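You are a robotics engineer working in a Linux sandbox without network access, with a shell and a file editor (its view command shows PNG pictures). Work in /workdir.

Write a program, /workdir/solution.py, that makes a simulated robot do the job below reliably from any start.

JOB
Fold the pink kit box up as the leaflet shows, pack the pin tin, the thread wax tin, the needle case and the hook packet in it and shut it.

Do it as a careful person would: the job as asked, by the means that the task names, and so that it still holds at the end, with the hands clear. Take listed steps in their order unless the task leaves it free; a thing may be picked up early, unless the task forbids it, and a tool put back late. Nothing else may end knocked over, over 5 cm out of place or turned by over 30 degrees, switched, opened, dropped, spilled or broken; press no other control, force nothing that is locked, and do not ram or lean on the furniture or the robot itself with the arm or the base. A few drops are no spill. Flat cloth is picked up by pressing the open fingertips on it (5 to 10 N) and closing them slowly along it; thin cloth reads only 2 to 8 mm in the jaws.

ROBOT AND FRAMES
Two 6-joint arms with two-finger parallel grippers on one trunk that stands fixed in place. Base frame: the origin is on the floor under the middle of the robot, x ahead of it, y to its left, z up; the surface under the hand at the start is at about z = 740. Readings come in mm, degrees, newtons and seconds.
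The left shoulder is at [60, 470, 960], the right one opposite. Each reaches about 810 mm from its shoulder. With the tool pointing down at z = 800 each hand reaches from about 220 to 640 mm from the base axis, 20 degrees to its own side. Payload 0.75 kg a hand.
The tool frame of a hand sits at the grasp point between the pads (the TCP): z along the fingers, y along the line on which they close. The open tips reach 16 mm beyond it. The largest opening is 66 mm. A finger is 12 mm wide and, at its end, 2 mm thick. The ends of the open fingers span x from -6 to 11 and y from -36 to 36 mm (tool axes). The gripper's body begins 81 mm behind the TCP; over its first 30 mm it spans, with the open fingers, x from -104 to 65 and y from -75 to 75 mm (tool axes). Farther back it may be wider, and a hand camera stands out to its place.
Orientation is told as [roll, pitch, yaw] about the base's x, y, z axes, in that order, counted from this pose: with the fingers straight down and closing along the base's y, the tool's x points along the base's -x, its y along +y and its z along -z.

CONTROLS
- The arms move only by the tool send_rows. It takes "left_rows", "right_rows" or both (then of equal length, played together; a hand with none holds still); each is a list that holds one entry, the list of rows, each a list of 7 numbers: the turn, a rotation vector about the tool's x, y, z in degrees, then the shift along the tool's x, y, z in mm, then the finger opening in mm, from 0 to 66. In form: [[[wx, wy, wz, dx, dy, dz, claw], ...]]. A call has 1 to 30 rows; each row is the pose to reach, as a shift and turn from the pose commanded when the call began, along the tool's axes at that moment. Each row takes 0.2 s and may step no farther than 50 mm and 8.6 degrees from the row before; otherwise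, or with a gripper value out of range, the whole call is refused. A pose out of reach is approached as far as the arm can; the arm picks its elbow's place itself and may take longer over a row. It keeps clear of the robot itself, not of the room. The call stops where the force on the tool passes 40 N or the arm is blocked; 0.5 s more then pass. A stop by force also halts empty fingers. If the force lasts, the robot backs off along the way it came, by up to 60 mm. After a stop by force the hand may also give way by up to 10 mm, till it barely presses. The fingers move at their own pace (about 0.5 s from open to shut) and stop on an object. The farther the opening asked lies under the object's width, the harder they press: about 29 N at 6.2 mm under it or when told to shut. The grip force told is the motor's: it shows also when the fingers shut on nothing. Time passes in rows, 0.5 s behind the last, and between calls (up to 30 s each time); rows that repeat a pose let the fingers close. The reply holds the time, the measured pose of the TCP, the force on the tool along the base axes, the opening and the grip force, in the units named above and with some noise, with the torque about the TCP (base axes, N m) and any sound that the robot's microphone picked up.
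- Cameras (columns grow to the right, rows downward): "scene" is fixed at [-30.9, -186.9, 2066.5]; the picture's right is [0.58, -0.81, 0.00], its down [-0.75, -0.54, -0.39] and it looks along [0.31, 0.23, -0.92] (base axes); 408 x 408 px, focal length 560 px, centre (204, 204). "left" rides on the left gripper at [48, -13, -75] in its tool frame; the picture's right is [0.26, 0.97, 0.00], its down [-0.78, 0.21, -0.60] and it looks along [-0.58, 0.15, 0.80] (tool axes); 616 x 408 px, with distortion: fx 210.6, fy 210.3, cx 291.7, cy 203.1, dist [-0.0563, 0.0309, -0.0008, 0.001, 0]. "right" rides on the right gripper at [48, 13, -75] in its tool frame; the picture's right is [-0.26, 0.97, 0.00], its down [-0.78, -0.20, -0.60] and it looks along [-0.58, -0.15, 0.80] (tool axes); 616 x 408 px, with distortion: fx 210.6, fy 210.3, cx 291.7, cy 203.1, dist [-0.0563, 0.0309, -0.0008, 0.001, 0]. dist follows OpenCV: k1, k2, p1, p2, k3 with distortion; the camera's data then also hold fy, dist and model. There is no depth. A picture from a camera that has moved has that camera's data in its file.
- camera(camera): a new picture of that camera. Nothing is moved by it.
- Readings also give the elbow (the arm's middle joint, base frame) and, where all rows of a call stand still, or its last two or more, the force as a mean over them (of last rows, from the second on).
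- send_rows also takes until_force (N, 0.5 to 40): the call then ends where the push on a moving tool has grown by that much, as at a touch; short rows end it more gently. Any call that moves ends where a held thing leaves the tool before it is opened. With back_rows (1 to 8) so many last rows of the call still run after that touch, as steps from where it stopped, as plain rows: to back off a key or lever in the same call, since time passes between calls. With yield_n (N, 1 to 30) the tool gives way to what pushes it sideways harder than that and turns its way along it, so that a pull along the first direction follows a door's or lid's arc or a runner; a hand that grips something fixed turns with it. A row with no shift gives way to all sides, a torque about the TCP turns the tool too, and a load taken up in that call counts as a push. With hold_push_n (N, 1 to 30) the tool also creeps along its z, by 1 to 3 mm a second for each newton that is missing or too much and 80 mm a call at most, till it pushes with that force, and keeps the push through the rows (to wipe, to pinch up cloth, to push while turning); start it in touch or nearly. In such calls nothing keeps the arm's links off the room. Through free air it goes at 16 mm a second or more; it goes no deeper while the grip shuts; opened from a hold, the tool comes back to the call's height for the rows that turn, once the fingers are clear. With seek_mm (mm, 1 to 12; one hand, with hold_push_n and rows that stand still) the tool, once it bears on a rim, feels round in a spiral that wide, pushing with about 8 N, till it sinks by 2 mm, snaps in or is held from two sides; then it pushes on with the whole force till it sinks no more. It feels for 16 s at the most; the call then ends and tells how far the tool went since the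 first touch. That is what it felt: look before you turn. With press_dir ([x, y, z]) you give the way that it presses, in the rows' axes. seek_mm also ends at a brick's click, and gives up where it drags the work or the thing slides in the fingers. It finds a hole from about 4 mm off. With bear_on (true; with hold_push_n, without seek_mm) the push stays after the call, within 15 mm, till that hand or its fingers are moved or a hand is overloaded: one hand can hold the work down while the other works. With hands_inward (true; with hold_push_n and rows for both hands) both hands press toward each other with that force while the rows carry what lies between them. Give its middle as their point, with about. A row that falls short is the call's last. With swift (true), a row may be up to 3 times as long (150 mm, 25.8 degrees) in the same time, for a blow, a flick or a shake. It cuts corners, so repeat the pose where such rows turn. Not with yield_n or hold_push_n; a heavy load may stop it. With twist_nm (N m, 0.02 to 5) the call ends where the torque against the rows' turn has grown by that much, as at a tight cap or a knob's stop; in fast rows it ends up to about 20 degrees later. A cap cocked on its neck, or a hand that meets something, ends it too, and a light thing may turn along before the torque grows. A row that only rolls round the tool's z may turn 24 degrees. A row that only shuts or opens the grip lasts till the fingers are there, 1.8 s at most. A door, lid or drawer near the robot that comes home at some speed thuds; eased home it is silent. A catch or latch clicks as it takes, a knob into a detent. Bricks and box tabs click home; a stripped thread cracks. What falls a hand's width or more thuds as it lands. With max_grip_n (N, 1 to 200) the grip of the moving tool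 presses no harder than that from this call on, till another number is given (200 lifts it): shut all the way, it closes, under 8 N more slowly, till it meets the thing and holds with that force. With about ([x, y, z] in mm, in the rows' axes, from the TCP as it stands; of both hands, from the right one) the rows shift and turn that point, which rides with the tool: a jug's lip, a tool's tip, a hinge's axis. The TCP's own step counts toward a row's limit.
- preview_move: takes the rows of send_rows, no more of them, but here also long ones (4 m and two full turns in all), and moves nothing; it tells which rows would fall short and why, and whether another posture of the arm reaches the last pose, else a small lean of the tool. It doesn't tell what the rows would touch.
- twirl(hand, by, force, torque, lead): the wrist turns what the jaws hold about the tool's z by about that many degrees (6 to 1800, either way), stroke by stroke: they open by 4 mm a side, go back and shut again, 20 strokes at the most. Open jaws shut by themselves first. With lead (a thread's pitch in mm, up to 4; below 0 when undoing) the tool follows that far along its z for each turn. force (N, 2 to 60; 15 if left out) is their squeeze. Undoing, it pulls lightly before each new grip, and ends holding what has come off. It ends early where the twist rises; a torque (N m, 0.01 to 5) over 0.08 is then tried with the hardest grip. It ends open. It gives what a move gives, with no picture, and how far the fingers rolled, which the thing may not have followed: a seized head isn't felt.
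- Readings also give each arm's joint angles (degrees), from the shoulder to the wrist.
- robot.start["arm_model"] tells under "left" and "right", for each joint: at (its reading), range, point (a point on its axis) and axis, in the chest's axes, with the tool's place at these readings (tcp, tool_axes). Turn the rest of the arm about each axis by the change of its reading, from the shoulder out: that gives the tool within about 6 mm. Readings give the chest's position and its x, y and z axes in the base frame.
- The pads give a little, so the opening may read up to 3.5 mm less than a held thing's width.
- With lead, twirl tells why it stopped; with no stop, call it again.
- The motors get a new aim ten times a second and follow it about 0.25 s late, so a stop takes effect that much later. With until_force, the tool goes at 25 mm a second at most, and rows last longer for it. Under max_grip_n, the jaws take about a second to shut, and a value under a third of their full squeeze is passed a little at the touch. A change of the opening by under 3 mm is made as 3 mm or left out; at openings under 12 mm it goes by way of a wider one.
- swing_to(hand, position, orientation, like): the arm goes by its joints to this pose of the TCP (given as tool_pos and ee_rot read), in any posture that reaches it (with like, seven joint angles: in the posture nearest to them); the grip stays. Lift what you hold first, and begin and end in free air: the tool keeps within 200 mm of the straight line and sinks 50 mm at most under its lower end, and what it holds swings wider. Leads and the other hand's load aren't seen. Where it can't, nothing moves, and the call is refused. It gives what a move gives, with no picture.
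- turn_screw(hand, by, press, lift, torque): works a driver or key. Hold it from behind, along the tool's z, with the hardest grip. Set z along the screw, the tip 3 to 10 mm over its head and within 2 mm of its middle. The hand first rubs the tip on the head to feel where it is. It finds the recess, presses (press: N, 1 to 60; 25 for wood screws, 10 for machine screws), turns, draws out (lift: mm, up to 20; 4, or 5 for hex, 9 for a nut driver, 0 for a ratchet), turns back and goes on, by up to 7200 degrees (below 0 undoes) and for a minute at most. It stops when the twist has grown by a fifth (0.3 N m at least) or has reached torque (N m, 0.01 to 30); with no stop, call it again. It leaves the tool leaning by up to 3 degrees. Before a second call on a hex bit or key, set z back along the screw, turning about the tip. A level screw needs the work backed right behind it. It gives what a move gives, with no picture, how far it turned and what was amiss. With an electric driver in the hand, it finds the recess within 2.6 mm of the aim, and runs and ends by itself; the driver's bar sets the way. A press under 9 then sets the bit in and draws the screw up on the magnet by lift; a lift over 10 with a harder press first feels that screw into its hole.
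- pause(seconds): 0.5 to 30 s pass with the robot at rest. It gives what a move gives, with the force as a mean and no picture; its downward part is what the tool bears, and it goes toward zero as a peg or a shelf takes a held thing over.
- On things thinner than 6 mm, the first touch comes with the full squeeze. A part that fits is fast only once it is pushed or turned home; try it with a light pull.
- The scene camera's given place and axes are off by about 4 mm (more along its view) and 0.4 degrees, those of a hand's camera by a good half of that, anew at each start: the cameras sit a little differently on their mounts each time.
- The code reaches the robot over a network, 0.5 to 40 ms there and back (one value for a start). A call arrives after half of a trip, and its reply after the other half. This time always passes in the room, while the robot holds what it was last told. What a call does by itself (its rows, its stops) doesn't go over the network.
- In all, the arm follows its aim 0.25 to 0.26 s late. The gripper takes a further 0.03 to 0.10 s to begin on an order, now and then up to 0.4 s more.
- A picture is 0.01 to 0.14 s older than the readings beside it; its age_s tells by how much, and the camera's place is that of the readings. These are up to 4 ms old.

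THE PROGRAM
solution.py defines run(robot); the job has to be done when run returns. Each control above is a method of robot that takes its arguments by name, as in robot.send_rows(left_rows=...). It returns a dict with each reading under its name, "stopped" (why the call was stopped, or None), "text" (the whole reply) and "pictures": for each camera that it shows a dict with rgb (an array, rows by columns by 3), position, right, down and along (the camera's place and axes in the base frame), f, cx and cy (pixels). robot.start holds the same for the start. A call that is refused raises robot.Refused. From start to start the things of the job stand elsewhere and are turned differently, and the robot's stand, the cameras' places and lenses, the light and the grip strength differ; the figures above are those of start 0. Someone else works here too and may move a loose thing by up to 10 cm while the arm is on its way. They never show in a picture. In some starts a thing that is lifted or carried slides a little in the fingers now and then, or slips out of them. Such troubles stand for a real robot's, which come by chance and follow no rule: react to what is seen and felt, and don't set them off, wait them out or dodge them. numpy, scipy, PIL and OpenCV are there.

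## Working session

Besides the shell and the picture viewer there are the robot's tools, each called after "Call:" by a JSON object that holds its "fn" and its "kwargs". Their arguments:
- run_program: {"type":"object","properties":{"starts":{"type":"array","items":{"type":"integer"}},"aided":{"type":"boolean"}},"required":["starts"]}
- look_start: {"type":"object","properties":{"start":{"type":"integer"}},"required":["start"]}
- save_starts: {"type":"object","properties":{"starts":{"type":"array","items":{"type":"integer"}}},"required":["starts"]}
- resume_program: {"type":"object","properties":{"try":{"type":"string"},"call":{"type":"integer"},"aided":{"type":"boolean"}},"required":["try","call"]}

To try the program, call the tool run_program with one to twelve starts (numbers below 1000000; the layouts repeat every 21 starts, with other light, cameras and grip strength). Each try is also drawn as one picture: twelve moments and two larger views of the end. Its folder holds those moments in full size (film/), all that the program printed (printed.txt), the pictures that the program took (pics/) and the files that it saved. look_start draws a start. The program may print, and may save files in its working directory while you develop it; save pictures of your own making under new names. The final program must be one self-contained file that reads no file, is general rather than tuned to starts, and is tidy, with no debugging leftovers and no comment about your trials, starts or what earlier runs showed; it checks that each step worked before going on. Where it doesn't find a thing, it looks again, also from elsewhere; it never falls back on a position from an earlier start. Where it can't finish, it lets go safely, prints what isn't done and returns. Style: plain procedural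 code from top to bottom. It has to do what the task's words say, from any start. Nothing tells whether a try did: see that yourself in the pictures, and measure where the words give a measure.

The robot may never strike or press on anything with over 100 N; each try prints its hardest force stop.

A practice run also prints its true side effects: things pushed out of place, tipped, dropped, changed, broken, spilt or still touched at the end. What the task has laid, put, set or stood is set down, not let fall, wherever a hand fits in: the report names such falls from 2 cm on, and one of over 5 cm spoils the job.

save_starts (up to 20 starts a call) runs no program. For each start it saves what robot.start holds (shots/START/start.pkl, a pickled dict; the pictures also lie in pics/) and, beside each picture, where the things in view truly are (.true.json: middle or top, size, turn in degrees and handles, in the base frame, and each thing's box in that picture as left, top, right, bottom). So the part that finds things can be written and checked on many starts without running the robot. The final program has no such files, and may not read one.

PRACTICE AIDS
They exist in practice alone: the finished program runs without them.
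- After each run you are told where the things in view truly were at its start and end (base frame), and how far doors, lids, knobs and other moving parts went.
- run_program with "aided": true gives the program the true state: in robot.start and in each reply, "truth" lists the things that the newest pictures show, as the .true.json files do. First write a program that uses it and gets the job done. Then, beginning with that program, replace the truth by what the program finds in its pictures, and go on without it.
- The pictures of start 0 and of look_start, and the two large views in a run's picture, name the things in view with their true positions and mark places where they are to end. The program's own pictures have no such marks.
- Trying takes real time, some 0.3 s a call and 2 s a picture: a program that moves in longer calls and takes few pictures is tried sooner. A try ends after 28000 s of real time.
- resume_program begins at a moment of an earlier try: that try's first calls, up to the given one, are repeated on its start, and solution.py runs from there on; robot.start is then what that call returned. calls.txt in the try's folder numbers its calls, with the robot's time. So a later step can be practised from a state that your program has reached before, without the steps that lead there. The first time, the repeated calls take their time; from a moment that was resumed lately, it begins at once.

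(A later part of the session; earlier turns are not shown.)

```bash
cd /workdir; cat src/dbg.py dev/mk.py dev/ed.py dev/sheet.py dev/load.py dev/mock.py
```

```text
import pickle, time, copy, warnings
warnings.simplefilter("ignore")
np.set_printoptions(precision=1, suppress=True, linewidth=200)
OUT = open("dbg.txt", "w")
def say(*a): print(" ".join(" ".join(map(str, a)).split()).replace("[ ", "[").replace(" ]", "]"), file=OUT, flush=True)
CALLS = [0]
TRUTH = {}
QUIET = []
TN = {"floor": "", "front": " front wall", "rim": " wall top", "inner": " inner wall", "back": " back wall", "lid": " lid", "flap": " lid flap"}
for s_, n_ in ((-1, " left"), (1, " right")):
    TN.update({("side", s_): n_ + " side", ("front ear", s_): n_ + " front ear", ("back ear", s_): n_ + " back ear", ("wing", s_): n_ + " lid wing"})
def short(n): return n if isinstance(n, str) else n[0][0] + n[0].split()[-1][0:2] + "-+"[n[1] > 0]
class Spy:
    def __init__(s, r): s.r = r; s.start = r.start; s.Refused = r.Refused; s.note(r.start)
    def note(s, r):
        if r.get("truth"):
            TRUTH.clear(); TRUTH.update({t["name"]: t for t in r["truth"]})
    def __getattr__(s, n):
        def f(**k):
            CALLS[0] += 1
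            r = getattr(s.r, n)(**k); s.note(r)
            extra = [l for l in r["text"].split("\n") if not l.startswith(("time_s", "left_", "right_", "chest", "left joints", "right joints", "taken", "stops so far"))]
            if extra: say("  [%d]" % CALLS[0], " | ".join(extra))
            return r
        return f
def truth_line():
    b = TRUTH.get("pink kit box")
    return (f"({b['centre'][0]:.0f},{b['centre'][1]:.0f},{b['centre'][2]-740:.0f},{b['yaw']:.0f}" + (f",t{b['tilt']}) " if b['tilt'] else ") ") if b else "") + " ".join(f"{short(n)}={TRUTH['pink kit box' + TN[n]]['now']:.0f}" for n in NAMES[1:] if n not in QUIET and "pink kit box" + TN[n] in TRUTH and abs(TRUTH['pink kit box' + TN[n]]['now']) > .5)
def est_line():
    return f"{state['mean'][SLOT['box']][[0,1,5]]} " + " ".join(f"{short(n)}={angle(n):.0f}" for n in NAMES[1:] if n not in QUIET and abs(angle(n)) > .5)
def tip_now(h, finger):
    p, R, w, _ = hand_pose(h); b, B = box_pose()
    return np.r_[((p + R @ fingertip(finger, w) - b) @ B)[:2], (finger_edges(finger, w) @ R[2]).min() + p[2] - 740]
def tell(hand, tag="", finger=0):
    p, R = hand_pose(hand)[:2]; b, B = box_pose(); r = state["reply"]
    say(f"[{CALLS[0]}] {tag} {hand[0]} tip{tip_now(hand, finger)} err{(p-aimed_pose(hand)[0])@B} F{np.linalg.norm(r[hand+'_contact_force']):.0f} w{r[hand+'_gripper_width']} g{r[hand+'_grip_force']} {truth_line()}")
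def cheat():
    state["mean"][SLOT["creases"][1:]] = [TRUTH["pink kit box" + TN[n]]["now"] if "pink kit box" + TN[n] in TRUTH else angle(n) for n in NAMES[1:]]
def plan_line(p):
    np.set_printoptions(precision=1, suppress=True, linewidth=200, legacy="1.25")
    h='' if p.hold is None else ' hold '+str(p.hold) if not isinstance(p.hold, Pose) else ' hold %s l%.0f'%((p.hold.p+p.hold.R@TIP)[:2].round().astype(int),np.degrees(np.arccos(-p.hold.R[2,2])))
    c = p.choice
    if isinstance(c, Pose): c = '%s l%.0f'%((c.p+c.R@TIP)[:2].round().astype(int),np.degrees(np.arccos(-c.R[2,2])))
    elif isinstance(c[0], Edge): c = (c[0].spot, *c[1:])
    return 'PLAN %.0f/%.0f %s %s%s'%(p.worth,p.room,p.hand[0],c,h)
def project(view, X):
    o, C = camera_pose(view); Y = (np.atleast_2d(X) - o) @ C
    uv = cv2.projectPoints(Y, np.zeros(3), np.zeros(3), *lens(view["picture"]))[0].reshape(-1, 2)
    uv[(Y[:, 2] < 5) | (abs(Y[:, :2] / Y[:, 2:]).max(1) > 2.2)] = -99
    return uv
def overlay(view, name):
    im = view["picture"]["rgb"][..., ::-1].copy(); b, B = box_pose(); o, C = camera_in_box(view, state["mean"])
    pts = np.vstack([model_edges(panel_frames(state["mean"][SLOT["creases"]]), o, C, view["picture"]["f"], c)[1][::1 + c] for c in (0, 1)])
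    if len(pts):
        for u, v in project(view, pts @ B.T + b):
            if 0 <= u < im.shape[1] - 1 and 0 <= v < im.shape[0] - 1: im[int(round(v)), int(round(u))] = (0, 255, 255)
    cv2.putText(im, name, (4, 14), 0, .5, (255, 255, 0))
    cv2.imwrite(f"o_{CALLS[0]:03d}_{view['camera']}.png", im)
def peek(camera, tag=""):
    pic = state["robot"].camera(camera=camera)["pictures"][camera]
    im = pic["rgb"][..., ::-1].copy(); cv2.putText(im, f"{CALLS[0]} {tag}", (4, 14), 0, .5, (255, 255, 0))
    cv2.imwrite(f"o_{CALLS[0]:03d}_{camera}.png", im)
_look = look
LASTVIEW = [None]
_take_view = take_view
def take_view(camera): LASTVIEW[0] = _take_view(camera); return LASTVIEW[0]
CHEAT = [False]
def look(camera, *a, **k):
    pre = {k: copy.deepcopy(state[k]) for k in ("mean", "cov", "base", "things", ("mount", "left"), ("mount", "right"))}
    try: v = _look(camera, *a, **k)
    except Mishap: overlay(LASTVIEW[0], "LOST"); raise
    finally:
        w = LASTVIEW[0]; pic = dict(w["picture"]); pic["rgb"] = cv2.imencode(".png", pic["rgb"])[1]
        pickle.dump((pre, camera, pic, w["read"], dict(TRUTH), STEP[0]), open(f"v_{CALLS[0]:03d}.pkl", "wb"))
    overlay(v, str(CALLS[0]))
    say(f"[{CALLS[0]}] look {camera} {v['explained']}/{len(v['edges'][0])}+{len(v['flutes'])} EST {est_line()}  TRUE {truth_line()}")
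    if CHEAT[0]: cheat()
    return v
STEP = [0]
def checkpoint(name, attempt=0):
    tag = f"{STEP[0]:02d}" + (f"_{attempt}" if attempt else "") if " " in name else name
    pickle.dump(({k: tuple(v) if isinstance(v, Pose) else v for k, v in state.items() if k != "robot"}, CALLS[0]), open(f"cp_{tag}.pkl", "wb")); say(f"CP {tag} call {CALLS[0]} t={state['reply']['time_s']:.0f}")
def restore(robot, blob):
    import base64, zlib
    st, CALLS[0] = pickle.loads(zlib.decompress(base64.b64decode(blob))); state.clear(); state["base"] = "floor"; state["things"] = {}; state["clicks"] = 2; state.update(st); state["robot"] = Spy(robot)
    for h in HANDS: state["hold", h] = Pose(*state["hold", h]) if state.get(("hold", h)) else None
_carry_out = carry_out
def carry_out(step):
    QUIET[:] = [n for n in NAMES if n not in step.worked and not (step.worked and PANELS[step.worked[0]][0] == n)] if "inner" not in step.worked else [n for n in NAMES if n[0] in ("back ear", "wing") or n in ("flap",)]
    if "shut" in step.what: QUIET[:] = [n for n in NAMES if n[0] in ("front ear",)]
    _carry_out(step); QUIET[:] = []; say("DONE", step.what, "EST", est_line(), "TRUE", truth_line()); STEP[0] += 1
    if STEP[0] == LAST[0]: checkpoint("next step"); raise Trouble("dev stop")
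LAST = [99]
_run = run
def run(robot):
    if BLOB is None: return _run(Spy(robot))
    restore(robot, BLOB); STEP[0] = FIRST
    try:
        if "right" not in state: state["right"] = False
        for step in job_steps(state["right"])[FIRST:]: carry_out(step)
    except (Trouble, Mishap) as e: say("STOP", e); print("STOP", e)
    free_hands(); peek("scene")
_job_steps = job_steps
def job_steps(right): state["right"] = right; return _job_steps(right)
"""usage: mk.py [run step [last]] [+extra.py] -> solution.py"""
import sys,glob,base64,zlib,pickle
a=[x for x in sys.argv[1:] if x[0]!='+']; extra=[x[1:] for x in sys.argv[1:] if x[0]=='+']
s=''.join(open(f).read() for f in sorted(glob.glob('src/?_*.py')))+open('src/dbg.py').read()
if len(a)>1:
    d=sorted(glob.glob(f'runs/{a[0]}*'))[-1]; tag,_,first=a[1].partition(':')
    st,n=pickle.load(open(f'{d}/cp_{tag}.pkl','rb'));st['reply']={k:v for k,v in st['reply'].items() if k not in('pictures','truth')}
    s+='BLOB=%r\nFIRST=%d\n'%(base64.b64encode(zlib.compress(pickle.dumps((st,n)))),int(first or tag[:2]));print('resume',d,'at call',n)
    if len(a)>2: s+='LAST[0]=%s\n'%a[2]
else: s+='BLOB=None\n'+('LAST[0]=%s\n'%a[0] if a else '')
open('solution.py','w').write(s+''.join(open(f).read() for f in extra)); compile(open('solution.py').read(),'s','exec')
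def sub(f,a,b):
    f='/workdir/src/'+[x for x in __import__('os').listdir('/workdir/src') if x.startswith(f) and x.endswith('.py')][0]
    s=open(f).read(); assert s.count(a)==1,(f,a,s.count(a)); open(f,'w').write(s.replace(a,b))
def redef(f,name,new):
    """replace a top-level def"""
    import re
    f='/workdir/src/'+[x for x in __import__('os').listdir('/workdir/src') if x.startswith(f) and x.endswith('.py')][0]
    s=open(f).read(); a=s.index('def %s('%name) if s.startswith('def %s('%name) else s.index('\ndef %s('%name)+1
    m=re.search(r'\n\n\n(?=\S)',s[a:]); b=a+m.start() if m else len(s.rstrip('\n'))
    open(f,'w').write(s[:a]+new.strip('\n')+s[b:] if new.strip() else s[:a]+s[b:].lstrip('\n'))
"""usage: sheet.py run [first last] [cols] -> view/a.png"""
import sys,glob,cv2,numpy as np
d=sorted(glob.glob(f'runs/{sys.argv[1]}*'))[-1];a=sys.argv[2:]
fs=sorted(glob.glob(d+'/o_*.png'),key=lambda f:int(f.split('/')[-1].split('_')[1]));num=lambda f:int(f.split('/')[-1].split('_')[1])
if a and ',' in a[0]: fs=[f for f in fs if str(num(f)) in a[0].split(',')];a=[0,0]+a[1:]
elif a: fs=[f for f in fs if int(a[0])<=num(f)<=int(a[1])]
c=int(a[2]) if len(a)>2 else 3;s=float(a[3]) if len(a)>3 else .8
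ims=[cv2.imread(f) for f in fs];ims=[np.pad(i,((0,0),(0,616-i.shape[1]),(0,0))) for i in ims]
while len(ims)%c: ims.append(ims[0]*0)
cv2.imwrite('view/a.png',cv2.resize(np.vstack([np.hstack(ims[i:i+c]) for i in range(0,len(ims),c)]),None,fx=s,fy=s,interpolation=cv2.INTER_AREA if s<1 else cv2.INTER_CUBIC));print(len(fs))
exec(open('/workdir/dev/lib.py').read())
import json
def say(*a): pass
TRUTH={}
def load(f):
    p=json.load(open(f[:-4]+'.json')); p['rgb']=cv2.imread(f)[...,::-1].copy(); return p
def load_cp(f):
    st,n=pickle.load(open(f,'rb')); state.clear(); state.update(st)
def view_of(f):
    p=load(f); cam=f.split('_')[-1][:-4]
    if cam=='scene': return make_view(cam,p,None)
    o,C=camera_given(p); mo,mC=state['mount',cam]; R=C@mC.T
    return make_view(cam,p,{cam+'_tool_pos':o-R@mo,cam+'_ee_rot':Rotation.from_matrix(R@np.diag([-1.,1,-1])).as_euler('xyz',degrees=True)})
def draw(v,tag=''):
    im=v['picture']['rgb'][...,::-1].copy(); b,B=box_pose(); o,C=camera_in_box(v,state['mean']); K,D=lens(v['picture'])
    for c,col in ((0,(0,255,255)),(1,(255,255,0))):
        pts=model_edges(panel_frames(creases()),o,C,v['picture']['f'],c)[1]
        if len(pts):
            for u,w in pixels_of(v,pts@B.T+b):
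                if 0<=u<im.shape[1]-1 and 0<=w<im.shape[0]-1: im[int(round(w)),int(round(u))]=col
    for pts,col,r in ((v['flutes'],(255,0,0),1),(v['edges'][0],(0,0,255),0)):
        if len(pts):
            for u,w in cv2.projectPoints(np.c_[pts,np.ones(len(pts))],np.zeros(3),np.zeros(3),K,D)[0].reshape(-1,2): cv2.circle(im,(int(round(u)),int(round(w))),r,col,-1)
    cv2.putText(im,tag,(4,14),0,.5,(255,255,0)); return np.pad(im,((0,0),(0,616-im.shape[1]),(0,0)))
def sheet(ims,c=3,s=.9):
    while len(ims)%c: ims.append(ims[0]*0)
    cv2.imwrite('/workdir/view/a.png',cv2.resize(np.vstack([np.hstack(ims[i:i+c]) for i in range(0,len(ims),c)]),None,fx=s,fy=s,interpolation=cv2.INTER_AREA))
"""kinematic smoke test: mock.py start"""
import sys,os,pickle,inspect
os.makedirs('/tmp/mock',exist_ok=True); src=open('/workdir/solution.py').read(); os.chdir('/tmp/mock')
exec(compile(src,'solution.py','exec'))
N=int(sys.argv[1]); S=pickle.load(open(f'/workdir/shots/{N}/start.pkl','rb'))
class Mock:
    class Refused(Exception): pass
    def __init__(s): s.start=S; s.r={k:v for k,v in S.items() if k!='pictures'}; s.rows=0
    def send_rows(s,**k):
        r=dict(s.r); r['text']=''; r['stopped']=None; stack=[f.function for f in inspect.stack(0)]
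        for h in HANDS:
            if h+'_rows' in k:
                rows=np.array(k[h+'_rows'][0]); assert len(rows)<=30
                full=np.vstack([np.zeros(7),rows]); assert np.linalg.norm(np.diff(full[:,3:6],axis=0),axis=1).max()<=50
                assert max(np.linalg.norm(rotvec(turn(a[:3]).T@turn(b[:3]))) for a,b in zip(full,full[1:]))<=8.6
                p,R=read_pose(r,h); p,R=p+R@rows[-1,3:6],R@turn(rows[-1,:3])
                r[h+'_tool_pos']=p; r[h+'_ee_rot']=Rotation.from_matrix(R@np.diag([-1.,1,-1])).as_euler('xyz',degrees=True)
                w=rows[-1,6]
                if w<1 and 'pack' in stack: w=THINGS[[f for f in inspect.stack(0) if f.function=='pack'][0].frame.f_locals['name']].width-1
                elif w<1 and 'roll_top_over' in stack: w=8.5
                elif w<1 and 'take_hold' in stack: w=2.5
                r[h+'_gripper_width']=w; r[h+'_grip_force']=8
        r['time_s']+=0.5+0.2*len(rows)
        if 'seat_inner_wall' in stack: r['text']='heard: click'
        s.r=r; return r
    def pause(s,seconds): s.r=dict(s.r,time_s=s.r['time_s']+seconds); return s.r
    def camera(s,camera): return dict(s.r,pictures=S['pictures'],text='')
def look(c):
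    if 'drag_blank' in [f.function for f in inspect.stack(0)][:2]: box_is_near(inspect.stack(0)[1].frame.f_locals['goal'],3)
    return take_view(c)
def peek(*a): pass
def seek(*n):
    for c in ('scene','left'): _ft(make_view(c,S['pictures'][c],S),*n)
_ft=find_things
def find_things(v,*n):
    fr=inspect.stack(0)[1]
    if fr.function=='pack': b,B=box_pose(); state['things'][n[0]]=b+B@vec(*SPOTS[n[0]][:2],CARD),box_place()[2]+SPOTS[n[0]][2]
    return True
def seen_in_hand(*a): return 0
_pb=place_box
def run_():
    global get_bearings
    run(Mock())
run_()
print(''.join(l for l in open('dbg.txt') if 'PLAN' in l or 'MISHAP' in l or '====' in l) if len(sys.argv)>2 else '', CALLS, state['reply']['time_s'])
```

```bash
cd /workdir; python3 dev/mk.py; time python3 dev/mock.py 3 2>&1 | tail -5
```

```text
Stopped: the box is nowhere to be seen. Not done: shut the lid.
 [431] 785.6999999999994
real	0m36.099s
user	0m43.734s
sys	0m0.262s
```

Call:
{"fn": "run_program", "kwargs": {"starts": [0,1,2,3,5,6,7,8], "aided": true}}

```text
start 0: the program ran to its end; ended at 305 s after 164 calls; force stops 1, the hardest at 56 N; side effects: none; picture: runs/058_start0/film.png
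truly, at the start (base frame, mm): pink kit box middle [385.0, -100.0, 741.0], turned 22.0 degrees; pin tin middle [511.0, 339.0, 757.0], turned -87.0 degrees; pink kit box inside top [384.0, -99.0, 743.0], turned 22.0 degrees; thread wax tin middle [516.0, 259.0, 757.0], turned -87.0 degrees; needle case middle [439.0, 295.0, 757.0], turned -83.0 degrees; hook packet middle [366.0, 291.0, 757.0], turned -92.0 degrees; pink kit box left back ear middle [237.0, -58.0, 741.0], turned to 0.0 degrees (shut 90.0, open 0.0); pink kit box back wall middle [349.0, -12.0, 741.0], turned to -0.0 degrees (shut 90.0, open 0.0); pink kit box left side middle [273.0, -146.0, 741.0], turned to 0.0 degrees (shut 90.0, open 0.0); pink kit box left lid wing middle [211.0, 33.0, 741.0], turned to 0.0 degrees (shut 90.0, open 0.0); pink kit box lid middle [315.0, 72.0, 741.0], turned to 0.0 degrees (shut 90.0, open 0.0); notions board middle [444.0, 295.0, 744.0], turned -87.0 degrees; pink kit box lid flap middle [282.0, 152.0, 741.0], turned to 0.0 degrees (shut 90.0, open 0.0); pink kit box left front ear middle [310.0, -236.0, 741.0], turned to -0.0 degrees (shut 90.0, open 0.0); pink kit box right back ear middle [460.0, 33.0, 741.0], turned to 0.0 degrees (shut 90.0, open 0.0); pink kit box front wall middle [421.0, -189.0, 741.0], turned to -0.0 degrees (shut 90.0, open 0.0)
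truly, at the end (base frame, mm): pink kit box middle [421.0, -132.0, 742.0], turned 13.0 degrees; pin tin middle [511.0, 339.0, 757.0], turned -87.0 degrees; pink kit box inside top [420.0, -130.0, 743.0], turned 13.0 degrees; thread wax tin middle [516.0, 259.0, 757.0], turned -87.0 degrees; needle case middle [439.0, 295.0, 757.0], turned -83.0 degrees; hook packet middle [366.0, 291.0, 757.0], turned -92.0 degrees; notions board middle [444.0, 295.0, 744.0], turned -87.0 degrees; pink kit box left front ear middle [327.0, -254.0, 749.0], turned to 0.0 degrees (shut 90.0, open 0.0); pink kit box lid flap middle [358.0, 133.0, 742.0], turned to 0.1 degrees (shut 90.0, open 0.0); pink kit box left side middle [305.0, -160.0, 750.0], turned to 19.4 degrees (shut 90.0, open 0.0); pink kit box inner wall middle [455.0, -278.0, 742.0], turned to -0.0 degrees (shut 90.0, open 0.0); pink kit box wall top middle [449.0, -252.0, 742.0], turned to -0.0 degrees (shut 90.0, open 0.0); pink kit box front wall middle [443.0, -225.0, 742.0], turned to 0.1 degrees (shut 90.0, open 0.0); pink kit box lid middle [378.0, 49.0, 742.0], turned to -0.0 degrees (shut 90.0, open 0.0); pink kit box left lid wing middle [270.0, 27.0, 742.0], turned to 0.0 degrees (shut 90.0, open 0.0)
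truly, parts that move: pink kit box left back ear turns from 90 (shut) to 0 (open) degrees: 0 at the start, 0 to 0 on the way, 0 at the end; pink kit box back wall turns from 90 (shut) to 0 (open) degrees: -0 at the start, -0 to -0 on the way, 0 at the end; pink kit box left side turns from 90 (shut) to 0 (open) degrees: 0 at the start, 0 to 47.2 on the way, 19.4 at the end; pink kit box left lid wing turns from 90 (shut) to 0 (open) degrees: 0 at the start, 0 to 0 on the way, 0 at the end; pink kit box lid turns from 90 (shut) to 0 (open) degrees: 0 at the start, 0 to 0 on the way, -0 at the end; pink kit box lid flap turns from 90 (shut) to 0 (open) degrees: 0 at the start, 0 to 0.1 on the way, 0.1 at the end; pink kit box left front ear turns from 90 (shut) to 0 (open) degrees: -0 at the start, -0 to -0 on the way, 0 at the end; pink kit box right back ear turns from 90 (shut) to 0 (open) degrees: 0 at the start, 0 to 0.1 on the way, 0.1 at the end
Stopped: stopped in row 8 (right hand): the force on the tool passed its limit at 56 N (the readings are from after the stop); the commanded pose is now the measured one. Not done: fold the left side up; fold the right side up; fold the right front ear in; fold the left front ear in; fold the left back ear in; fold the right back ear in; raise the front wall; bend the wall top over; click the inner wall down; fold the back wall up; fold the lid's flap in; fold the lid's left wing in; fold the lid's right wing in; set the tray down; pack the pin tin; pack the thread wax tin; pack the needle case; pack the hook packet; shut the lid.

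start 1: the program ran to its end; ended at 252 s after 120 calls; force stops 0; side effects: none; picture: runs/058_start1/film.png
truly, at the start (base frame, mm): pink kit box middle [359.0, -128.0, 741.0], turned 3.0 degrees; pin tin middle [521.0, 308.0, 757.0], turned -95.0 degrees; pink kit box inside top [359.0, -126.0, 743.0], turned 3.0 degrees; thread wax tin middle [514.0, 228.0, 757.0], turned -95.0 degrees; needle case middle [443.0, 274.0, 757.0], turned -91.0 degrees; hook packet middle [370.0, 281.0, 757.0], turned -100.0 degrees; pink kit box back wall middle [354.0, -32.0, 741.0], turned to -0.0 degrees (shut 90.0, open 0.0); pink kit box lid middle [349.0, 58.0, 741.0], turned to 0.0 degrees (shut 90.0, open 0.0); pink kit box left back ear middle [234.0, -39.0, 741.0], turned to 0.0 degrees (shut 90.0, open 0.0); pink kit box right back ear middle [474.0, -26.0, 741.0], turned to 0.0 degrees (shut 90.0, open 0.0); pink kit box left lid wing middle [239.0, 55.0, 741.0], turned to 0.0 degrees (shut 90.0, open 0.0); pink kit box left side middle [239.0, -134.0, 741.0], turned to 0.0 degrees (shut 90.0, open 0.0); pink kit box right lid wing middle [459.0, 67.0, 741.0], turned to 0.0 degrees (shut 90.0, open 0.0); pink kit box right side middle [480.0, -121.0, 741.0], turned to 0.0 degrees (shut 90.0, open 0.0); pink kit box lid flap middle [344.0, 144.0, 741.0], turned to 0.0 degrees (shut 90.0, open 0.0); pink kit box front wall middle [364.0, -223.0, 741.0], turned to -0.0 degrees (shut 90.0, open 0.0)
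truly, at the end (base frame, mm): pink kit box middle [413.0, -135.0, 742.0], turned 8.0 degrees; pin tin middle [521.0, 308.0, 757.0], turned -95.0 degrees; pink kit box inside top [413.0, -134.0, 743.0], turned 8.0 degrees; thread wax tin middle [514.0, 228.0, 757.0], turned -95.0 degrees; needle case middle [443.0, 274.0, 757.0], turned -91.0 degrees; hook packet middle [370.0, 281.0, 757.0], turned -100.0 degrees; notions board middle [448.0, 274.0, 744.0], turned -95.0 degrees; pink kit box lid flap middle [377.0, 134.0, 742.0], turned to 0.0 degrees (shut 90.0, open 0.0); pink kit box left lid wing middle [279.0, 38.0, 742.0], turned to 0.1 degrees (shut 90.0, open 0.0); pink kit box left front ear middle [308.0, -248.0, 750.0], turned to 0.0 degrees (shut 90.0, open 0.0); pink kit box lid middle [389.0, 49.0, 741.0], turned to -0.0 degrees (shut 90.0, open 0.0)
truly, parts that move: pink kit box back wall turns from 90 (shut) to 0 (open) degrees: -0 at the start, -0 to -0 on the way, 0 at the end; pink kit box lid turns from 90 (shut) to 0 (open) degrees: 0 at the start, -0.1 to 0 on the way, -0 at the end; pink kit box left back ear turns from 90 (shut) to 0 (open) degrees: 0 at the start, 0 to 0 on the way, 0 at the end; pink kit box right back ear turns from 90 (shut) to 0 (open) degrees: 0 at the start, 0 to 0 on the way, 0 at the end; pink kit box left lid wing turns from 90 (shut) to 0 (open) degrees: 0 at the start, 0 to 0.1 on the way, 0.1 at the end; pink kit box left side turns from 90 (shut) to 0 (open) degrees: 0 at the start, 0 to 48 on the way, 21.2 at the end; pink kit box right lid wing turns from 90 (shut) to 0 (open) degrees: 0 at the start, 0 to 0.1 on the way, 0.1 at the end; pink kit box right side turns from 90 (shut) to 0 (open) degrees: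 0 at the start, 0 to 0 on the way, 0 at the end
Stopped: it does not hold. Not done: fold the left side up; fold the right side up; fold the right front ear in; fold the left front ear in; fold the left back ear in; fold the right back ear in; raise the front wall; bend the wall top over; click the inner wall down; fold the back wall up; fold the lid's flap in; fold the lid's left wing in; fold the lid's right wing in; set the tray down; pack the pin tin; pack the thread wax tin; pack the needle case; pack the hook packet; shut the lid.

start 2: the program ran to its end; ended at 939 s after 489 calls; force stops 0; side effects: none; picture: runs/058_start2/film.png
truly, at the start (base frame, mm): pink kit box middle [396.0, -115.0, 741.0], turned -163.0 degrees; pin tin middle [516.0, 344.0, 757.0], turned -71.0 degrees; pink kit box inside top [397.0, -116.0, 743.0], turned -163.0 degrees; thread wax tin middle [542.0, 268.0, 757.0], turned -71.0 degrees; needle case middle [458.0, 282.0, 757.0], turned -67.0 degrees; hook packet middle [389.0, 258.0, 757.0], turned -76.0 degrees; notions board middle [462.0, 283.0, 744.0], turned -71.0 degrees; pink kit box right front ear middle [252.0, -57.0, 741.0], turned to -0.0 degrees (shut 90.0, open 0.0); pink kit box right side middle [281.0, -150.0, 741.0], turned to 0.0 degrees (shut 90.0, open 0.0); pink kit box front wall middle [368.0, -23.0, 741.0], turned to -0.0 degrees (shut 90.0, open 0.0); pink kit box wall top middle [360.0, 3.0, 741.0], turned to -0.0 degrees (shut 90.0, open 0.0); pink kit box inner wall middle [352.0, 29.0, 741.0], turned to -0.0 degrees (shut 90.0, open 0.0); pink kit box right back ear middle [309.0, -241.0, 741.0], turned to 0.0 degrees (shut 90.0, open 0.0); pink kit box back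 wall middle [424.0, -206.0, 741.0], turned to -0.0 degrees (shut 90.0, open 0.0); pink kit box left front ear middle [482.0, 14.0, 741.0], turned to -0.0 degrees (shut 90.0, open 0.0); pink kit box left side middle [511.0, -79.0, 741.0], turned to 0.0 degrees (shut 90.0, open 0.0)
truly, at the end (base frame, mm): pink kit box middle [367.0, 33.0, 781.0], turned -159.0 degrees; pin tin middle [516.0, 344.0, 757.0], turned -71.0 degrees; pink kit box inside top [368.0, 31.0, 782.0], turned -159.0 degrees; thread wax tin middle [542.0, 268.0, 757.0], turned -71.0 degrees; needle case middle [458.0, 282.0, 757.0], turned -67.0 degrees; hook packet middle [389.0, 258.0, 757.0], turned -76.0 degrees; pink kit box right lid wing middle [327.0, -171.0, 742.0], turned to 0.3 degrees (shut 90.0, open 0.0); notions board middle [462.0, 283.0, 744.0], turned -71.0 degrees; pink kit box front wall middle [350.0, 77.0, 841.0], turned to 89.5 degrees (shut 90.0, open 0.0); pink kit box wall top middle [356.0, 61.0, 860.0], turned to 78.9 degrees (shut 90.0, open 0.0); pink kit box inner wall middle [353.0, 70.0, 839.0], turned to 100.1 degrees (shut 90.0, open 0.0); pink kit box lid flap middle [460.0, -210.0, 742.0], turned to -0.0 degrees (shut 90.0, open 0.0); pink kit box lid middle [429.0, -129.0, 742.0], turned to -0.0 degrees (shut 90.0, open 0.0); pink kit box right back ear middle [327.0, -59.0, 762.0], turned to 84.8 degrees (shut 90.0, open 0.0); pink kit box right side middle [281.0, -14.0, 801.0], turned to 89.6 degrees (shut 90.0, open 0.0); pink kit box left side middle [462.0, 55.0, 801.0], turned to 88.7 degrees (shut 90.0, open 0.0)
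truly, parts that move: pink kit box right front ear turns from 90 (shut) to 0 (open) degrees: -0 at the start, -15.5 to 141.1 on the way, 89.6 at the end; pink kit box right side turns from 90 (shut) to 0 (open) degrees: 0 at the start, 0 to 141.9 on the way, 89.6 at the end; pink kit box front wall turns from 90 (shut) to 0 (open) degrees: -0 at the start, -2.1 to 90.7 on the way, 89.5 at the end; pink kit box wall top turns from 90 (shut) to 0 (open) degrees: -0 at the start, -0 to 80.5 on the way, 78.9 at the end; pink kit box inner wall turns from 90 (shut) to 0 (open) degrees: -0 at the start, -0 to 136 on the way, 100.1 at the end; pink kit box right back ear turns from 90 (shut) to 0 (open) degrees: 0 at the start, -15.5 to 142.3 on the way, 84.8 at the end; pink kit box back wall turns from 90 (shut) to 0 (open) degrees: -0 at the start, -1.6 to 86.3 on the way, 33.7 at the end; pink kit box left front ear turns from 90 (shut) to 0 (open) degrees: -0 at the start, -5.3 to 141.3 on the way, 89.6 at the end
Stopped: the edge slips off the finger. Not done: fold the lid's flap in; fold the lid's left wing in; fold the lid's right wing in; set the tray down; pack the pin tin; pack the thread wax tin; pack the needle case; pack the hook packet; shut the lid.

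start 3: the program ran to its end; ended at 1049 s after 534 calls; force stops 0; side effects: none; picture: runs/058_start3/film.png
truly, at the start (base frame, mm): pink kit box middle [457.0, -120.0, 741.0], turned -1.0 degrees; pin tin middle [508.0, 326.0, 757.0], turned -84.0 degrees; pink kit box inside top [457.0, -118.0, 743.0], turned -1.0 degrees; thread wax tin middle [516.0, 247.0, 757.0], turned -84.0 degrees; needle case middle [437.0, 279.0, 757.0], turned -80.0 degrees; hook packet middle [365.0, 271.0, 757.0], turned -89.0 degrees; pink kit box left back ear middle [338.0, -23.0, 741.0], turned to 0.0 degrees (shut 90.0, open 0.0); pink kit box left lid wing middle [350.0, 71.0, 741.0], turned to 0.0 degrees (shut 90.0, open 0.0); pink kit box left side middle [337.0, -118.0, 741.0], turned to 0.0 degrees (shut 90.0, open 0.0); pink kit box back wall middle [459.0, -24.0, 741.0], turned to -0.0 degrees (shut 90.0, open 0.0); pink kit box lid middle [460.0, 67.0, 741.0], turned to 0.0 degrees (shut 90.0, open 0.0); notions board middle [442.0, 279.0, 744.0], turned -84.0 degrees; pink kit box left front ear middle [336.0, -215.0, 741.0], turned to -0.0 degrees (shut 90.0, open 0.0); pink kit box lid flap middle [461.0, 153.0, 741.0], turned to 0.0 degrees (shut 90.0, open 0.0); pink kit box front wall middle [456.0, -215.0, 741.0], turned to -0.0 degrees (shut 90.0, open 0.0); pink kit box right back ear middle [579.0, -26.0, 741.0], turned to 0.0 degrees (shut 90.0, open 0.0)
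truly, at the end (base frame, mm): pink kit box middle [367.0, 30.0, 741.0], turned -122.0 degrees; pin tin middle [364.0, 72.0, 752.0], turned -115.0 degrees; pink kit box inside top [369.0, 29.0, 743.0], turned -122.0 degrees; thread wax tin middle [330.0, 18.0, 752.0], turned -114.0 degrees; needle case middle [412.0, 48.0, 752.0], turned -123.0 degrees; hook packet middle [368.0, -25.0, 752.0], turned -121.0 degrees; notions board middle [443.0, 284.0, 744.0], turned -83.0 degrees; pink kit box right lid wing middle [389.0, -89.0, 846.0], turned to 97.9 degrees (shut 90.0, open 0.0); pink kit box wall top middle [309.0, 66.0, 790.0], turned to 83.1 degrees (shut 90.0, open 0.0); pink kit box left side middle [418.0, 112.0, 766.0], turned to 90.6 degrees (shut 90.0, open 0.0); pink kit box front wall middle [306.0, 68.0, 766.0], turned to 89.4 degrees (shut 90.0, open 0.0); pink kit box inner wall middle [312.0, 64.0, 767.0], turned to 96.0 degrees (shut 90.0, open 0.0); pink kit box left lid wing middle [484.0, 63.0, 846.0], turned to 95.6 degrees (shut 90.0, open 0.0); pink kit box right side middle [316.0, -52.0, 766.0], turned to 89.4 degrees (shut 90.0, open 0.0); pink kit box lid flap middle [434.0, -11.0, 917.0], turned to 68.5 degrees (shut 90.0, open 0.0); pink kit box right back ear middle [390.0, -66.0, 766.0], turned to 86.4 degrees (shut 90.0, open 0.0)
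truly, parts that move: pink kit box left back ear turns from 90 (shut) to 0 (open) degrees: 0 at the start, -12 to 140.6 on the way, 86.7 at the end; pink kit box left lid wing turns from 90 (shut) to 0 (open) degrees: 0 at the start, -0.1 to 163.8 on the way, 95.6 at the end; pink kit box left side turns from 90 (shut) to 0 (open) degrees: 0 at the start, 0 to 140.3 on the way, 90.6 at the end; pink kit box back wall turns from 90 (shut) to 0 (open) degrees: -0 at the start, -1.8 to 90.6 on the way, 82.9 at the end; pink kit box lid turns from 90 (shut) to 0 (open) degrees: 0 at the start, 0 to 78.7 on the way, 64.5 at the end; pink kit box left front ear turns from 90 (shut) to 0 (open) degrees: -0 at the start, -12 to 142.6 on the way, 89.6 at the end; pink kit box lid flap turns from 90 (shut) to 0 (open) degrees: 0 at the start, 0 to 123.9 on the way, 68.5 at the end; pink kit box front wall turns from 90 (shut) to 0 (open) degrees: -0 at the start, -0.1 to 90.7 on the way, 89.4 at the end
The box is folded, packed and shut.

start 5: the program ran to its end; ended at 649 s after 332 calls; force stops 0; side effects: none; picture: runs/058_start5/film.png
truly, at the start (base frame, mm): pink kit box middle [356.0, -58.0, 741.0], turned 23.0 degrees; pin tin middle [505.0, 376.0, 757.0], turned -86.0 degrees; pink kit box inside top [355.0, -56.0, 743.0], turned 23.0 degrees; thread wax tin middle [511.0, 296.0, 757.0], turned -86.0 degrees; needle case middle [434.0, 330.0, 757.0], turned -82.0 degrees; hook packet middle [361.0, 325.0, 757.0], turned -91.0 degrees; pink kit box back wall middle [319.0, 31.0, 741.0], turned to -0.0 degrees (shut 90.0, open 0.0); pink kit box left back ear middle [208.0, -16.0, 741.0], turned to 0.0 degrees (shut 90.0, open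 0.0); pink kit box lid middle [284.0, 114.0, 741.0], turned to -0.0 degrees (shut 90.0, open 0.0); pink kit box left lid wing middle [181.0, 74.0, 741.0], turned to 0.0 degrees (shut 90.0, open 0.0); pink kit box left side middle [245.0, -104.0, 741.0], turned to 0.0 degrees (shut 90.0, open 0.0); pink kit box right back ear middle [430.0, 77.0, 741.0], turned to 0.0 degrees (shut 90.0, open 0.0); pink kit box right lid wing middle [384.0, 159.0, 741.0], turned to 0.0 degrees (shut 90.0, open 0.0); pink kit box lid flap middle [251.0, 193.0, 741.0], turned to 0.0 degrees (shut 90.0, open 0.0); pink kit box right side middle [467.0, -11.0, 741.0], turned to 0.0 degrees (shut 90.0, open 0.0); pink kit box front wall middle [393.0, -146.0, 741.0], turned to -0.0 degrees (shut 90.0, open 0.0)
truly, at the end (base frame, mm): pink kit box middle [374.0, -75.0, 741.0], turned -37.0 degrees; pin tin middle [505.0, 376.0, 757.0], turned -86.0 degrees; pink kit box inside top [375.0, -74.0, 743.0], turned -37.0 degrees; thread wax tin middle [511.0, 296.0, 757.0], turned -86.0 degrees; needle case middle [434.0, 330.0, 757.0], turned -82.0 degrees; hook packet middle [361.0, 325.0, 757.0], turned -91.0 degrees; notions board middle [438.0, 330.0, 744.0], turned -86.0 degrees; pink kit box wall top middle [333.0, -130.0, 790.0], turned to 88.5 degrees (shut 90.0, open 0.0); pink kit box left lid wing middle [393.0, 134.0, 790.0], turned to 0.5 degrees (shut 90.0, open 0.0); pink kit box front wall middle [331.0, -132.0, 766.0], turned to 89.4 degrees (shut 90.0, open 0.0); pink kit box inner wall middle [335.0, -127.0, 766.0], turned to 90.7 degrees (shut 90.0, open 0.0); pink kit box left front ear middle [279.0, -89.0, 766.0], turned to 89.6 degrees (shut 90.0, open 0.0); pink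 kit box right side middle [452.0, -133.0, 766.0], turned to 89.0 degrees (shut 90.0, open 0.0); pink kit box lid flap middle [527.0, 129.0, 823.0], turned to 0.2 degrees (shut 90.0, open 0.0); pink kit box lid middle [480.0, 66.0, 788.0], turned to -1.3 degrees (shut 90.0, open 0.0); pink kit box left back ear middle [361.0, 25.0, 766.0], turned to 81.7 degrees (shut 90.0, open 0.0)
truly, parts that move: pink kit box back wall turns from 90 (shut) to 0 (open) degrees: -0 at the start, -0.7 to 71.4 on the way, 24.8 at the end; pink kit box left back ear turns from 90 (shut) to 0 (open) degrees: 0 at the start, -15.9 to 140.6 on the way, 81.7 at the end; pink kit box lid turns from 90 (shut) to 0 (open) degrees: -0 at the start, -1.3 to 0.9 on the way, -1.3 at the end; pink kit box left lid wing turns from 90 (shut) to 0 (open) degrees: 0 at the start, 0 to 0.5 on the way, 0.5 at the end; pink kit box left side turns from 90 (shut) to 0 (open) degrees: 0 at the start, 0 to 142 on the way, 89 at the end; pink kit box right back ear turns from 90 (shut) to 0 (open) degrees: 0 at the start, -6.7 to 140.8 on the way, 81.7 at the end; pink kit box right lid wing turns from 90 (shut) to 0 (open) degrees: 0 at the start, 0 to 0.2 on the way, 0.2 at the end; pink kit box lid flap turns from 90 (shut) to 0 (open) degrees: 0 at the start, 0 to 0.2 on the way, 0.2 at the end
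Stopped: the box is not where it was expected. Not done: fold the lid's flap in; fold the lid's left wing in; fold the lid's right wing in; set the tray down; pack the pin tin; pack the thread wax tin; pack the needle case; pack the hook packet; shut the lid.

start 6: the program ran to its end; ended at 424 s after 206 calls; force stops 0; side effects: none; picture: runs/058_start6/film.png
truly, at the start (base frame, mm): pink kit box middle [346.0, -118.0, 741.0], turned 162.0 degrees; pin tin middle [533.0, 315.0, 757.0], turned -92.0 degrees; pink kit box inside top [346.0, -120.0, 743.0], turned 162.0 degrees; thread wax tin middle [531.0, 235.0, 757.0], turned -92.0 degrees; needle case middle [457.0, 277.0, 757.0], turned -88.0 degrees; hook packet middle [384.0, 279.0, 757.0], turned -97.0 degrees; pink kit box front wall middle [376.0, -27.0, 741.0], turned to -0.0 degrees (shut 90.0, open 0.0); pink kit box wall top middle [385.0, -1.0, 741.0], turned to -0.0 degrees (shut 90.0, open 0.0); pink kit box inner wall middle [393.0, 24.0, 741.0], turned to -0.0 degrees (shut 90.0, open 0.0); pink kit box right front ear middle [262.0, 12.0, 741.0], turned to -0.0 degrees (shut 90.0, open 0.0); pink kit box right side middle [232.0, -80.0, 741.0], turned to -0.0 degrees (shut 90.0, open 0.0); pink kit box left front ear middle [491.0, -64.0, 741.0], turned to -0.0 degrees (shut 90.0, open 0.0); pink kit box left side middle [461.0, -156.0, 741.0], turned to 0.0 degrees (shut 90.0, open 0.0); pink kit box back wall middle [316.0, -209.0, 741.0], turned to -0.0 degrees (shut 90.0, open 0.0); pink kit box right back ear middle [202.0, -171.0, 741.0], turned to 0.0 degrees (shut 90.0, open 0.0); pink kit box left back ear middle [431.0, -247.0, 741.0], turned to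 0.0 degrees (shut 90.0, open 0.0)
truly, at the end (base frame, mm): pink kit box middle [388.0, -13.0, 742.0], turned 168.0 degrees; pin tin middle [533.0, 315.0, 757.0], turned -92.0 degrees; pink kit box inside top [388.0, -14.0, 743.0], turned 168.0 degrees; thread wax tin middle [531.0, 235.0, 757.0], turned -92.0 degrees; needle case middle [457.0, 277.0, 757.0], turned -88.0 degrees; hook packet middle [384.0, 279.0, 757.0], turned -97.0 degrees; pink kit box lid flap middle [331.0, -279.0, 742.0], turned to 0.2 degrees (shut 90.0, open 0.0); pink kit box lid middle [349.0, -195.0, 742.0], turned to -0.0 degrees (shut 90.0, open 0.0); pink kit box right lid wing middle [241.0, -174.0, 742.0], turned to 0.4 degrees (shut 90.0, open 0.0); notions board middle [462.0, 277.0, 744.0], turned -92.0 degrees; pink kit box left lid wing middle [456.0, -221.0, 742.0], turned to 0.1 degrees (shut 90.0, open 0.0); pink kit box inner wall middle [413.0, 101.0, 805.0], turned to 11.3 degrees (shut 90.0, open 0.0); pink kit box right front ear middle [333.0, 73.0, 771.0], turned to 81.7 degrees (shut 90.0, open 0.0); pink kit box wall top middle [411.0, 90.0, 780.0], turned to 8.8 degrees (shut 90.0, open 0.0); pink kit box right back ear middle [300.0, -67.0, 770.0], turned to 81.6 degrees (shut 90.0, open 0.0); pink kit box back wall middle [368.0, -106.0, 742.0], turned to 0.0 degrees (shut 90.0, open 0.0)
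truly, parts that move: pink kit box front wall turns from 90 (shut) to 0 (open) degrees: -0 at the start, -1.9 to 90.1 on the way, 48.3 at the end; pink kit box wall top turns from 90 (shut) to 0 (open) degrees: -0 at the start, -0 to 22.9 on the way, 8.8 at the end; pink kit box inner wall turns from 90 (shut) to 0 (open) degrees: -0 at the start, -0 to 27.1 on the way, 11.3 at the end; pink kit box right front ear turns from 90 (shut) to 0 (open) degrees: -0 at the start, -11.1 to 141.8 on the way, 81.7 at the end; pink kit box right side turns from 90 (shut) to 0 (open) degrees: -0 at the start, -0 to 139.9 on the way, 79.1 at the end; pink kit box left front ear turns from 90 (shut) to 0 (open) degrees: -0 at the start, -6.1 to 141.4 on the way, 81.4 at the end; pink kit box left side turns from 90 (shut) to 0 (open) degrees: 0 at the start, 0 to 137.4 on the way, 77.8 at the end; pink kit box back wall turns from 90 (shut) to 0 (open) degrees: -0 at the start, -1.4 to 0.3 on the way, 0 at the end
Stopped: no room to bend the wall top. Not done: bend the wall top over; click the inner wall down; fold the back wall up; fold the lid's flap in; fold the lid's left wing in; fold the lid's right wing in; set the tray down; pack the pin tin; pack the thread wax tin; pack the needle case; pack the hook packet; shut the lid.

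start 7: the program ran to its end; ended at 255 s after 120 calls; force stops 0; side effects: none; picture: runs/058_start7/film.png
truly, at the start (base frame, mm): pink kit box middle [377.0, -102.0, 741.0], turned 12.0 degrees; pin tin middle [528.0, 326.0, 757.0], turned -95.0 degrees; pink kit box inside top [377.0, -100.0, 743.0], turned 12.0 degrees; thread wax tin middle [520.0, 246.0, 757.0], turned -95.0 degrees; needle case middle [449.0, 293.0, 757.0], turned -91.0 degrees; hook packet middle [377.0, 299.0, 757.0], turned -100.0 degrees; notions board middle [454.0, 292.0, 744.0], turned -95.0 degrees; pink kit box left side middle [259.0, -128.0, 741.0], turned to 0.0 degrees (shut 90.0, open 0.0); pink kit box left back ear middle [239.0, -34.0, 741.0], turned to 0.0 degrees (shut 90.0, open 0.0); pink kit box back wall middle [357.0, -8.0, 741.0], turned to -0.0 degrees (shut 90.0, open 0.0); pink kit box left lid wing middle [229.0, 60.0, 741.0], turned to 0.0 degrees (shut 90.0, open 0.0); pink kit box left front ear middle [280.0, -223.0, 741.0], turned to -0.0 degrees (shut 90.0, open 0.0); pink kit box lid middle [338.0, 80.0, 741.0], turned to 0.0 degrees (shut 90.0, open 0.0); pink kit box front wall middle [397.0, -196.0, 741.0], turned to -0.0 degrees (shut 90.0, open 0.0); pink kit box wall top middle [403.0, -222.0, 741.0], turned to -0.0 degrees (shut 90.0, open 0.0); pink kit box lid flap middle [319.0, 164.0, 741.0], turned to 0.0 degrees (shut 90.0, open 0.0)
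truly, at the end (base frame, mm): pink kit box middle [429.0, -127.0, 742.0], turned 12.0 degrees; pin tin middle [528.0, 326.0, 757.0], turned -95.0 degrees; pink kit box inside top [429.0, -126.0, 743.0], turned 12.0 degrees; thread wax tin middle [520.0, 246.0, 757.0], turned -95.0 degrees; needle case middle [449.0, 293.0, 757.0], turned -91.0 degrees; hook packet middle [377.0, 299.0, 757.0], turned -100.0 degrees; notions board middle [454.0, 292.0, 744.0], turned -95.0 degrees; pink kit box lid flap middle [372.0, 139.0, 742.0], turned to 0.0 degrees (shut 90.0, open 0.0); pink kit box left lid wing middle [282.0, 35.0, 742.0], turned to 0.0 degrees (shut 90.0, open 0.0); pink kit box lid middle [390.0, 55.0, 742.0], turned to -0.0 degrees (shut 90.0, open 0.0); pink kit box left front ear middle [333.0, -248.0, 750.0], turned to 0.0 degrees (shut 90.0, open 0.0)
truly, parts that move: pink kit box left side turns from 90 (shut) to 0 (open) degrees: 0 at the start, 0 to 46.2 on the way, 19.8 at the end; pink kit box left back ear turns from 90 (shut) to 0 (open) degrees: 0 at the start, 0 to 0 on the way, 0 at the end; pink kit box back wall turns from 90 (shut) to 0 (open) degrees: -0 at the start, -0 to -0 on the way, 0 at the end; pink kit box left lid wing turns from 90 (shut) to 0 (open) degrees: 0 at the start, 0 to 0.1 on the way, 0 at the end; pink kit box left front ear turns from 90 (shut) to 0 (open) degrees: -0 at the start, -0 to -0 on the way, 0 at the end; pink kit box lid turns from 90 (shut) to 0 (open) degrees: 0 at the start, 0 to 0 on the way, -0 at the end; pink kit box front wall turns from 90 (shut) to 0 (open) degrees: -0 at the start, -0 to -0 on the way, 0 at the end; pink kit box wall top turns from 90 (shut) to 0 (open) degrees: -0 at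 the start, -0 to -0 on the way, 0 at the end
Stopped: it does not hold. Not done: fold the left side up; fold the right side up; fold the right front ear in; fold the left front ear in; fold the left back ear in; fold the right back ear in; raise the front wall; bend the wall top over; click the inner wall down; fold the back wall up; fold the lid's flap in; fold the lid's left wing in; fold the lid's right wing in; set the tray down; pack the pin tin; pack the thread wax tin; pack the needle case; pack the hook packet; shut the lid.

start 8: the program ran to its end; ended at 1042 s after 533 calls; force stops 0; side effects: none; picture: runs/058_start8/film.png
truly, at the start (base frame, mm): pink kit box middle [436.0, -94.0, 741.0], turned -12.0 degrees; pin tin middle [511.0, 331.0, 757.0], turned -89.0 degrees; pink kit box inside top [437.0, -92.0, 743.0], turned -12.0 degrees; thread wax tin middle [513.0, 251.0, 757.0], turned -89.0 degrees; needle case middle [437.0, 289.0, 757.0], turned -85.0 degrees; hook packet middle [364.0, 287.0, 757.0], turned -94.0 degrees; pink kit box left side middle [318.0, -70.0, 741.0], turned to 0.0 degrees (shut 90.0, open 0.0); pink kit box left back ear middle [338.0, 24.0, 741.0], turned to 0.0 degrees (shut 90.0, open 0.0); pink kit box left front ear middle [299.0, -165.0, 741.0], turned to -0.0 degrees (shut 90.0, open 0.0); notions board middle [442.0, 289.0, 744.0], turned -89.0 degrees; pink kit box back wall middle [456.0, 0.0, 741.0], turned to -0.0 degrees (shut 90.0, open 0.0); pink kit box left lid wing middle [367.0, 114.0, 741.0], turned to 0.0 degrees (shut 90.0, open 0.0); pink kit box front wall middle [417.0, -188.0, 741.0], turned to -0.0 degrees (shut 90.0, open 0.0); pink kit box wall top middle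 [412.0, -215.0, 741.0], turned to -0.0 degrees (shut 90.0, open 0.0); pink kit box lid flap middle [491.0, 173.0, 741.0], turned to 0.0 degrees (shut 90.0, open 0.0); pink kit box lid middle [474.0, 88.0, 741.0], turned to 0.0 degrees (shut 90.0, open 0.0)
truly, at the end (base frame, mm): pink kit box middle [365.0, 32.0, 741.0], turned -121.0 degrees; pink kit box inside top [366.0, 31.0, 743.0], turned -121.0 degrees; notions board middle [442.0, 289.0, 744.0], turned -89.0 degrees; pink kit box wall top middle [306.0, 67.0, 790.0], turned to 85.0 degrees (shut 90.0, open 0.0); pink kit box left side middle [414.0, 114.0, 766.0], turned to 90.7 degrees (shut 90.0, open 0.0); pink kit box front wall middle [303.0, 69.0, 766.0], turned to 89.4 degrees (shut 90.0, open 0.0); pink kit box lid flap middle [313.0, 63.0, 770.0], turned to 87.1 degrees (shut 90.0, open 0.0); pink kit box inner wall middle [309.0, 65.0, 767.0], turned to 94.1 degrees (shut 90.0, open 0.0); pink kit box right lid wing middle [321.0, -48.0, 772.0], turned to 94.3 degrees (shut 90.0, open 0.0); pink kit box right side middle [315.0, -51.0, 766.0], turned to 90.1 degrees (shut 90.0, open 0.0); pink kit box lid middle [371.0, 28.0, 790.0], turned to 92.5 degrees (shut 90.0, open 0.0)
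truly, parts that move: pink kit box left side turns from 90 (shut) to 0 (open) degrees: 0 at the start, 0 to 140.5 on the way, 90.7 at the end; pink kit box left back ear turns from 90 (shut) to 0 (open) degrees: 0 at the start, -12.4 to 141.5 on the way, 89.5 at the end; pink kit box left front ear turns from 90 (shut) to 0 (open) degrees: -0 at the start, -12.4 to 142.4 on the way, 89.6 at the end; pink kit box back wall turns from 90 (shut) to 0 (open) degrees: -0 at the start, -0.5 to 90.7 on the way, 87.4 at the end; pink kit box left lid wing turns from 90 (shut) to 0 (open) degrees: 0 at the start, 0 to 166.7 on the way, 97.3 at the end; pink kit box front wall turns from 90 (shut) to 0 (open) degrees: -0 at the start, -0 to 90.6 on the way, 89.4 at the end; pink kit box wall top turns from 90 (shut) to 0 (open) degrees: -0 at the start, -0.6 to 86.9 on the way, 85 at the end; pink kit box lid flap turns from 90 (shut) to 0 (open) degrees: 0 at the start, 0 to 135.5 on the way, 87.1 at the end
The box is folded, packed and shut.
```

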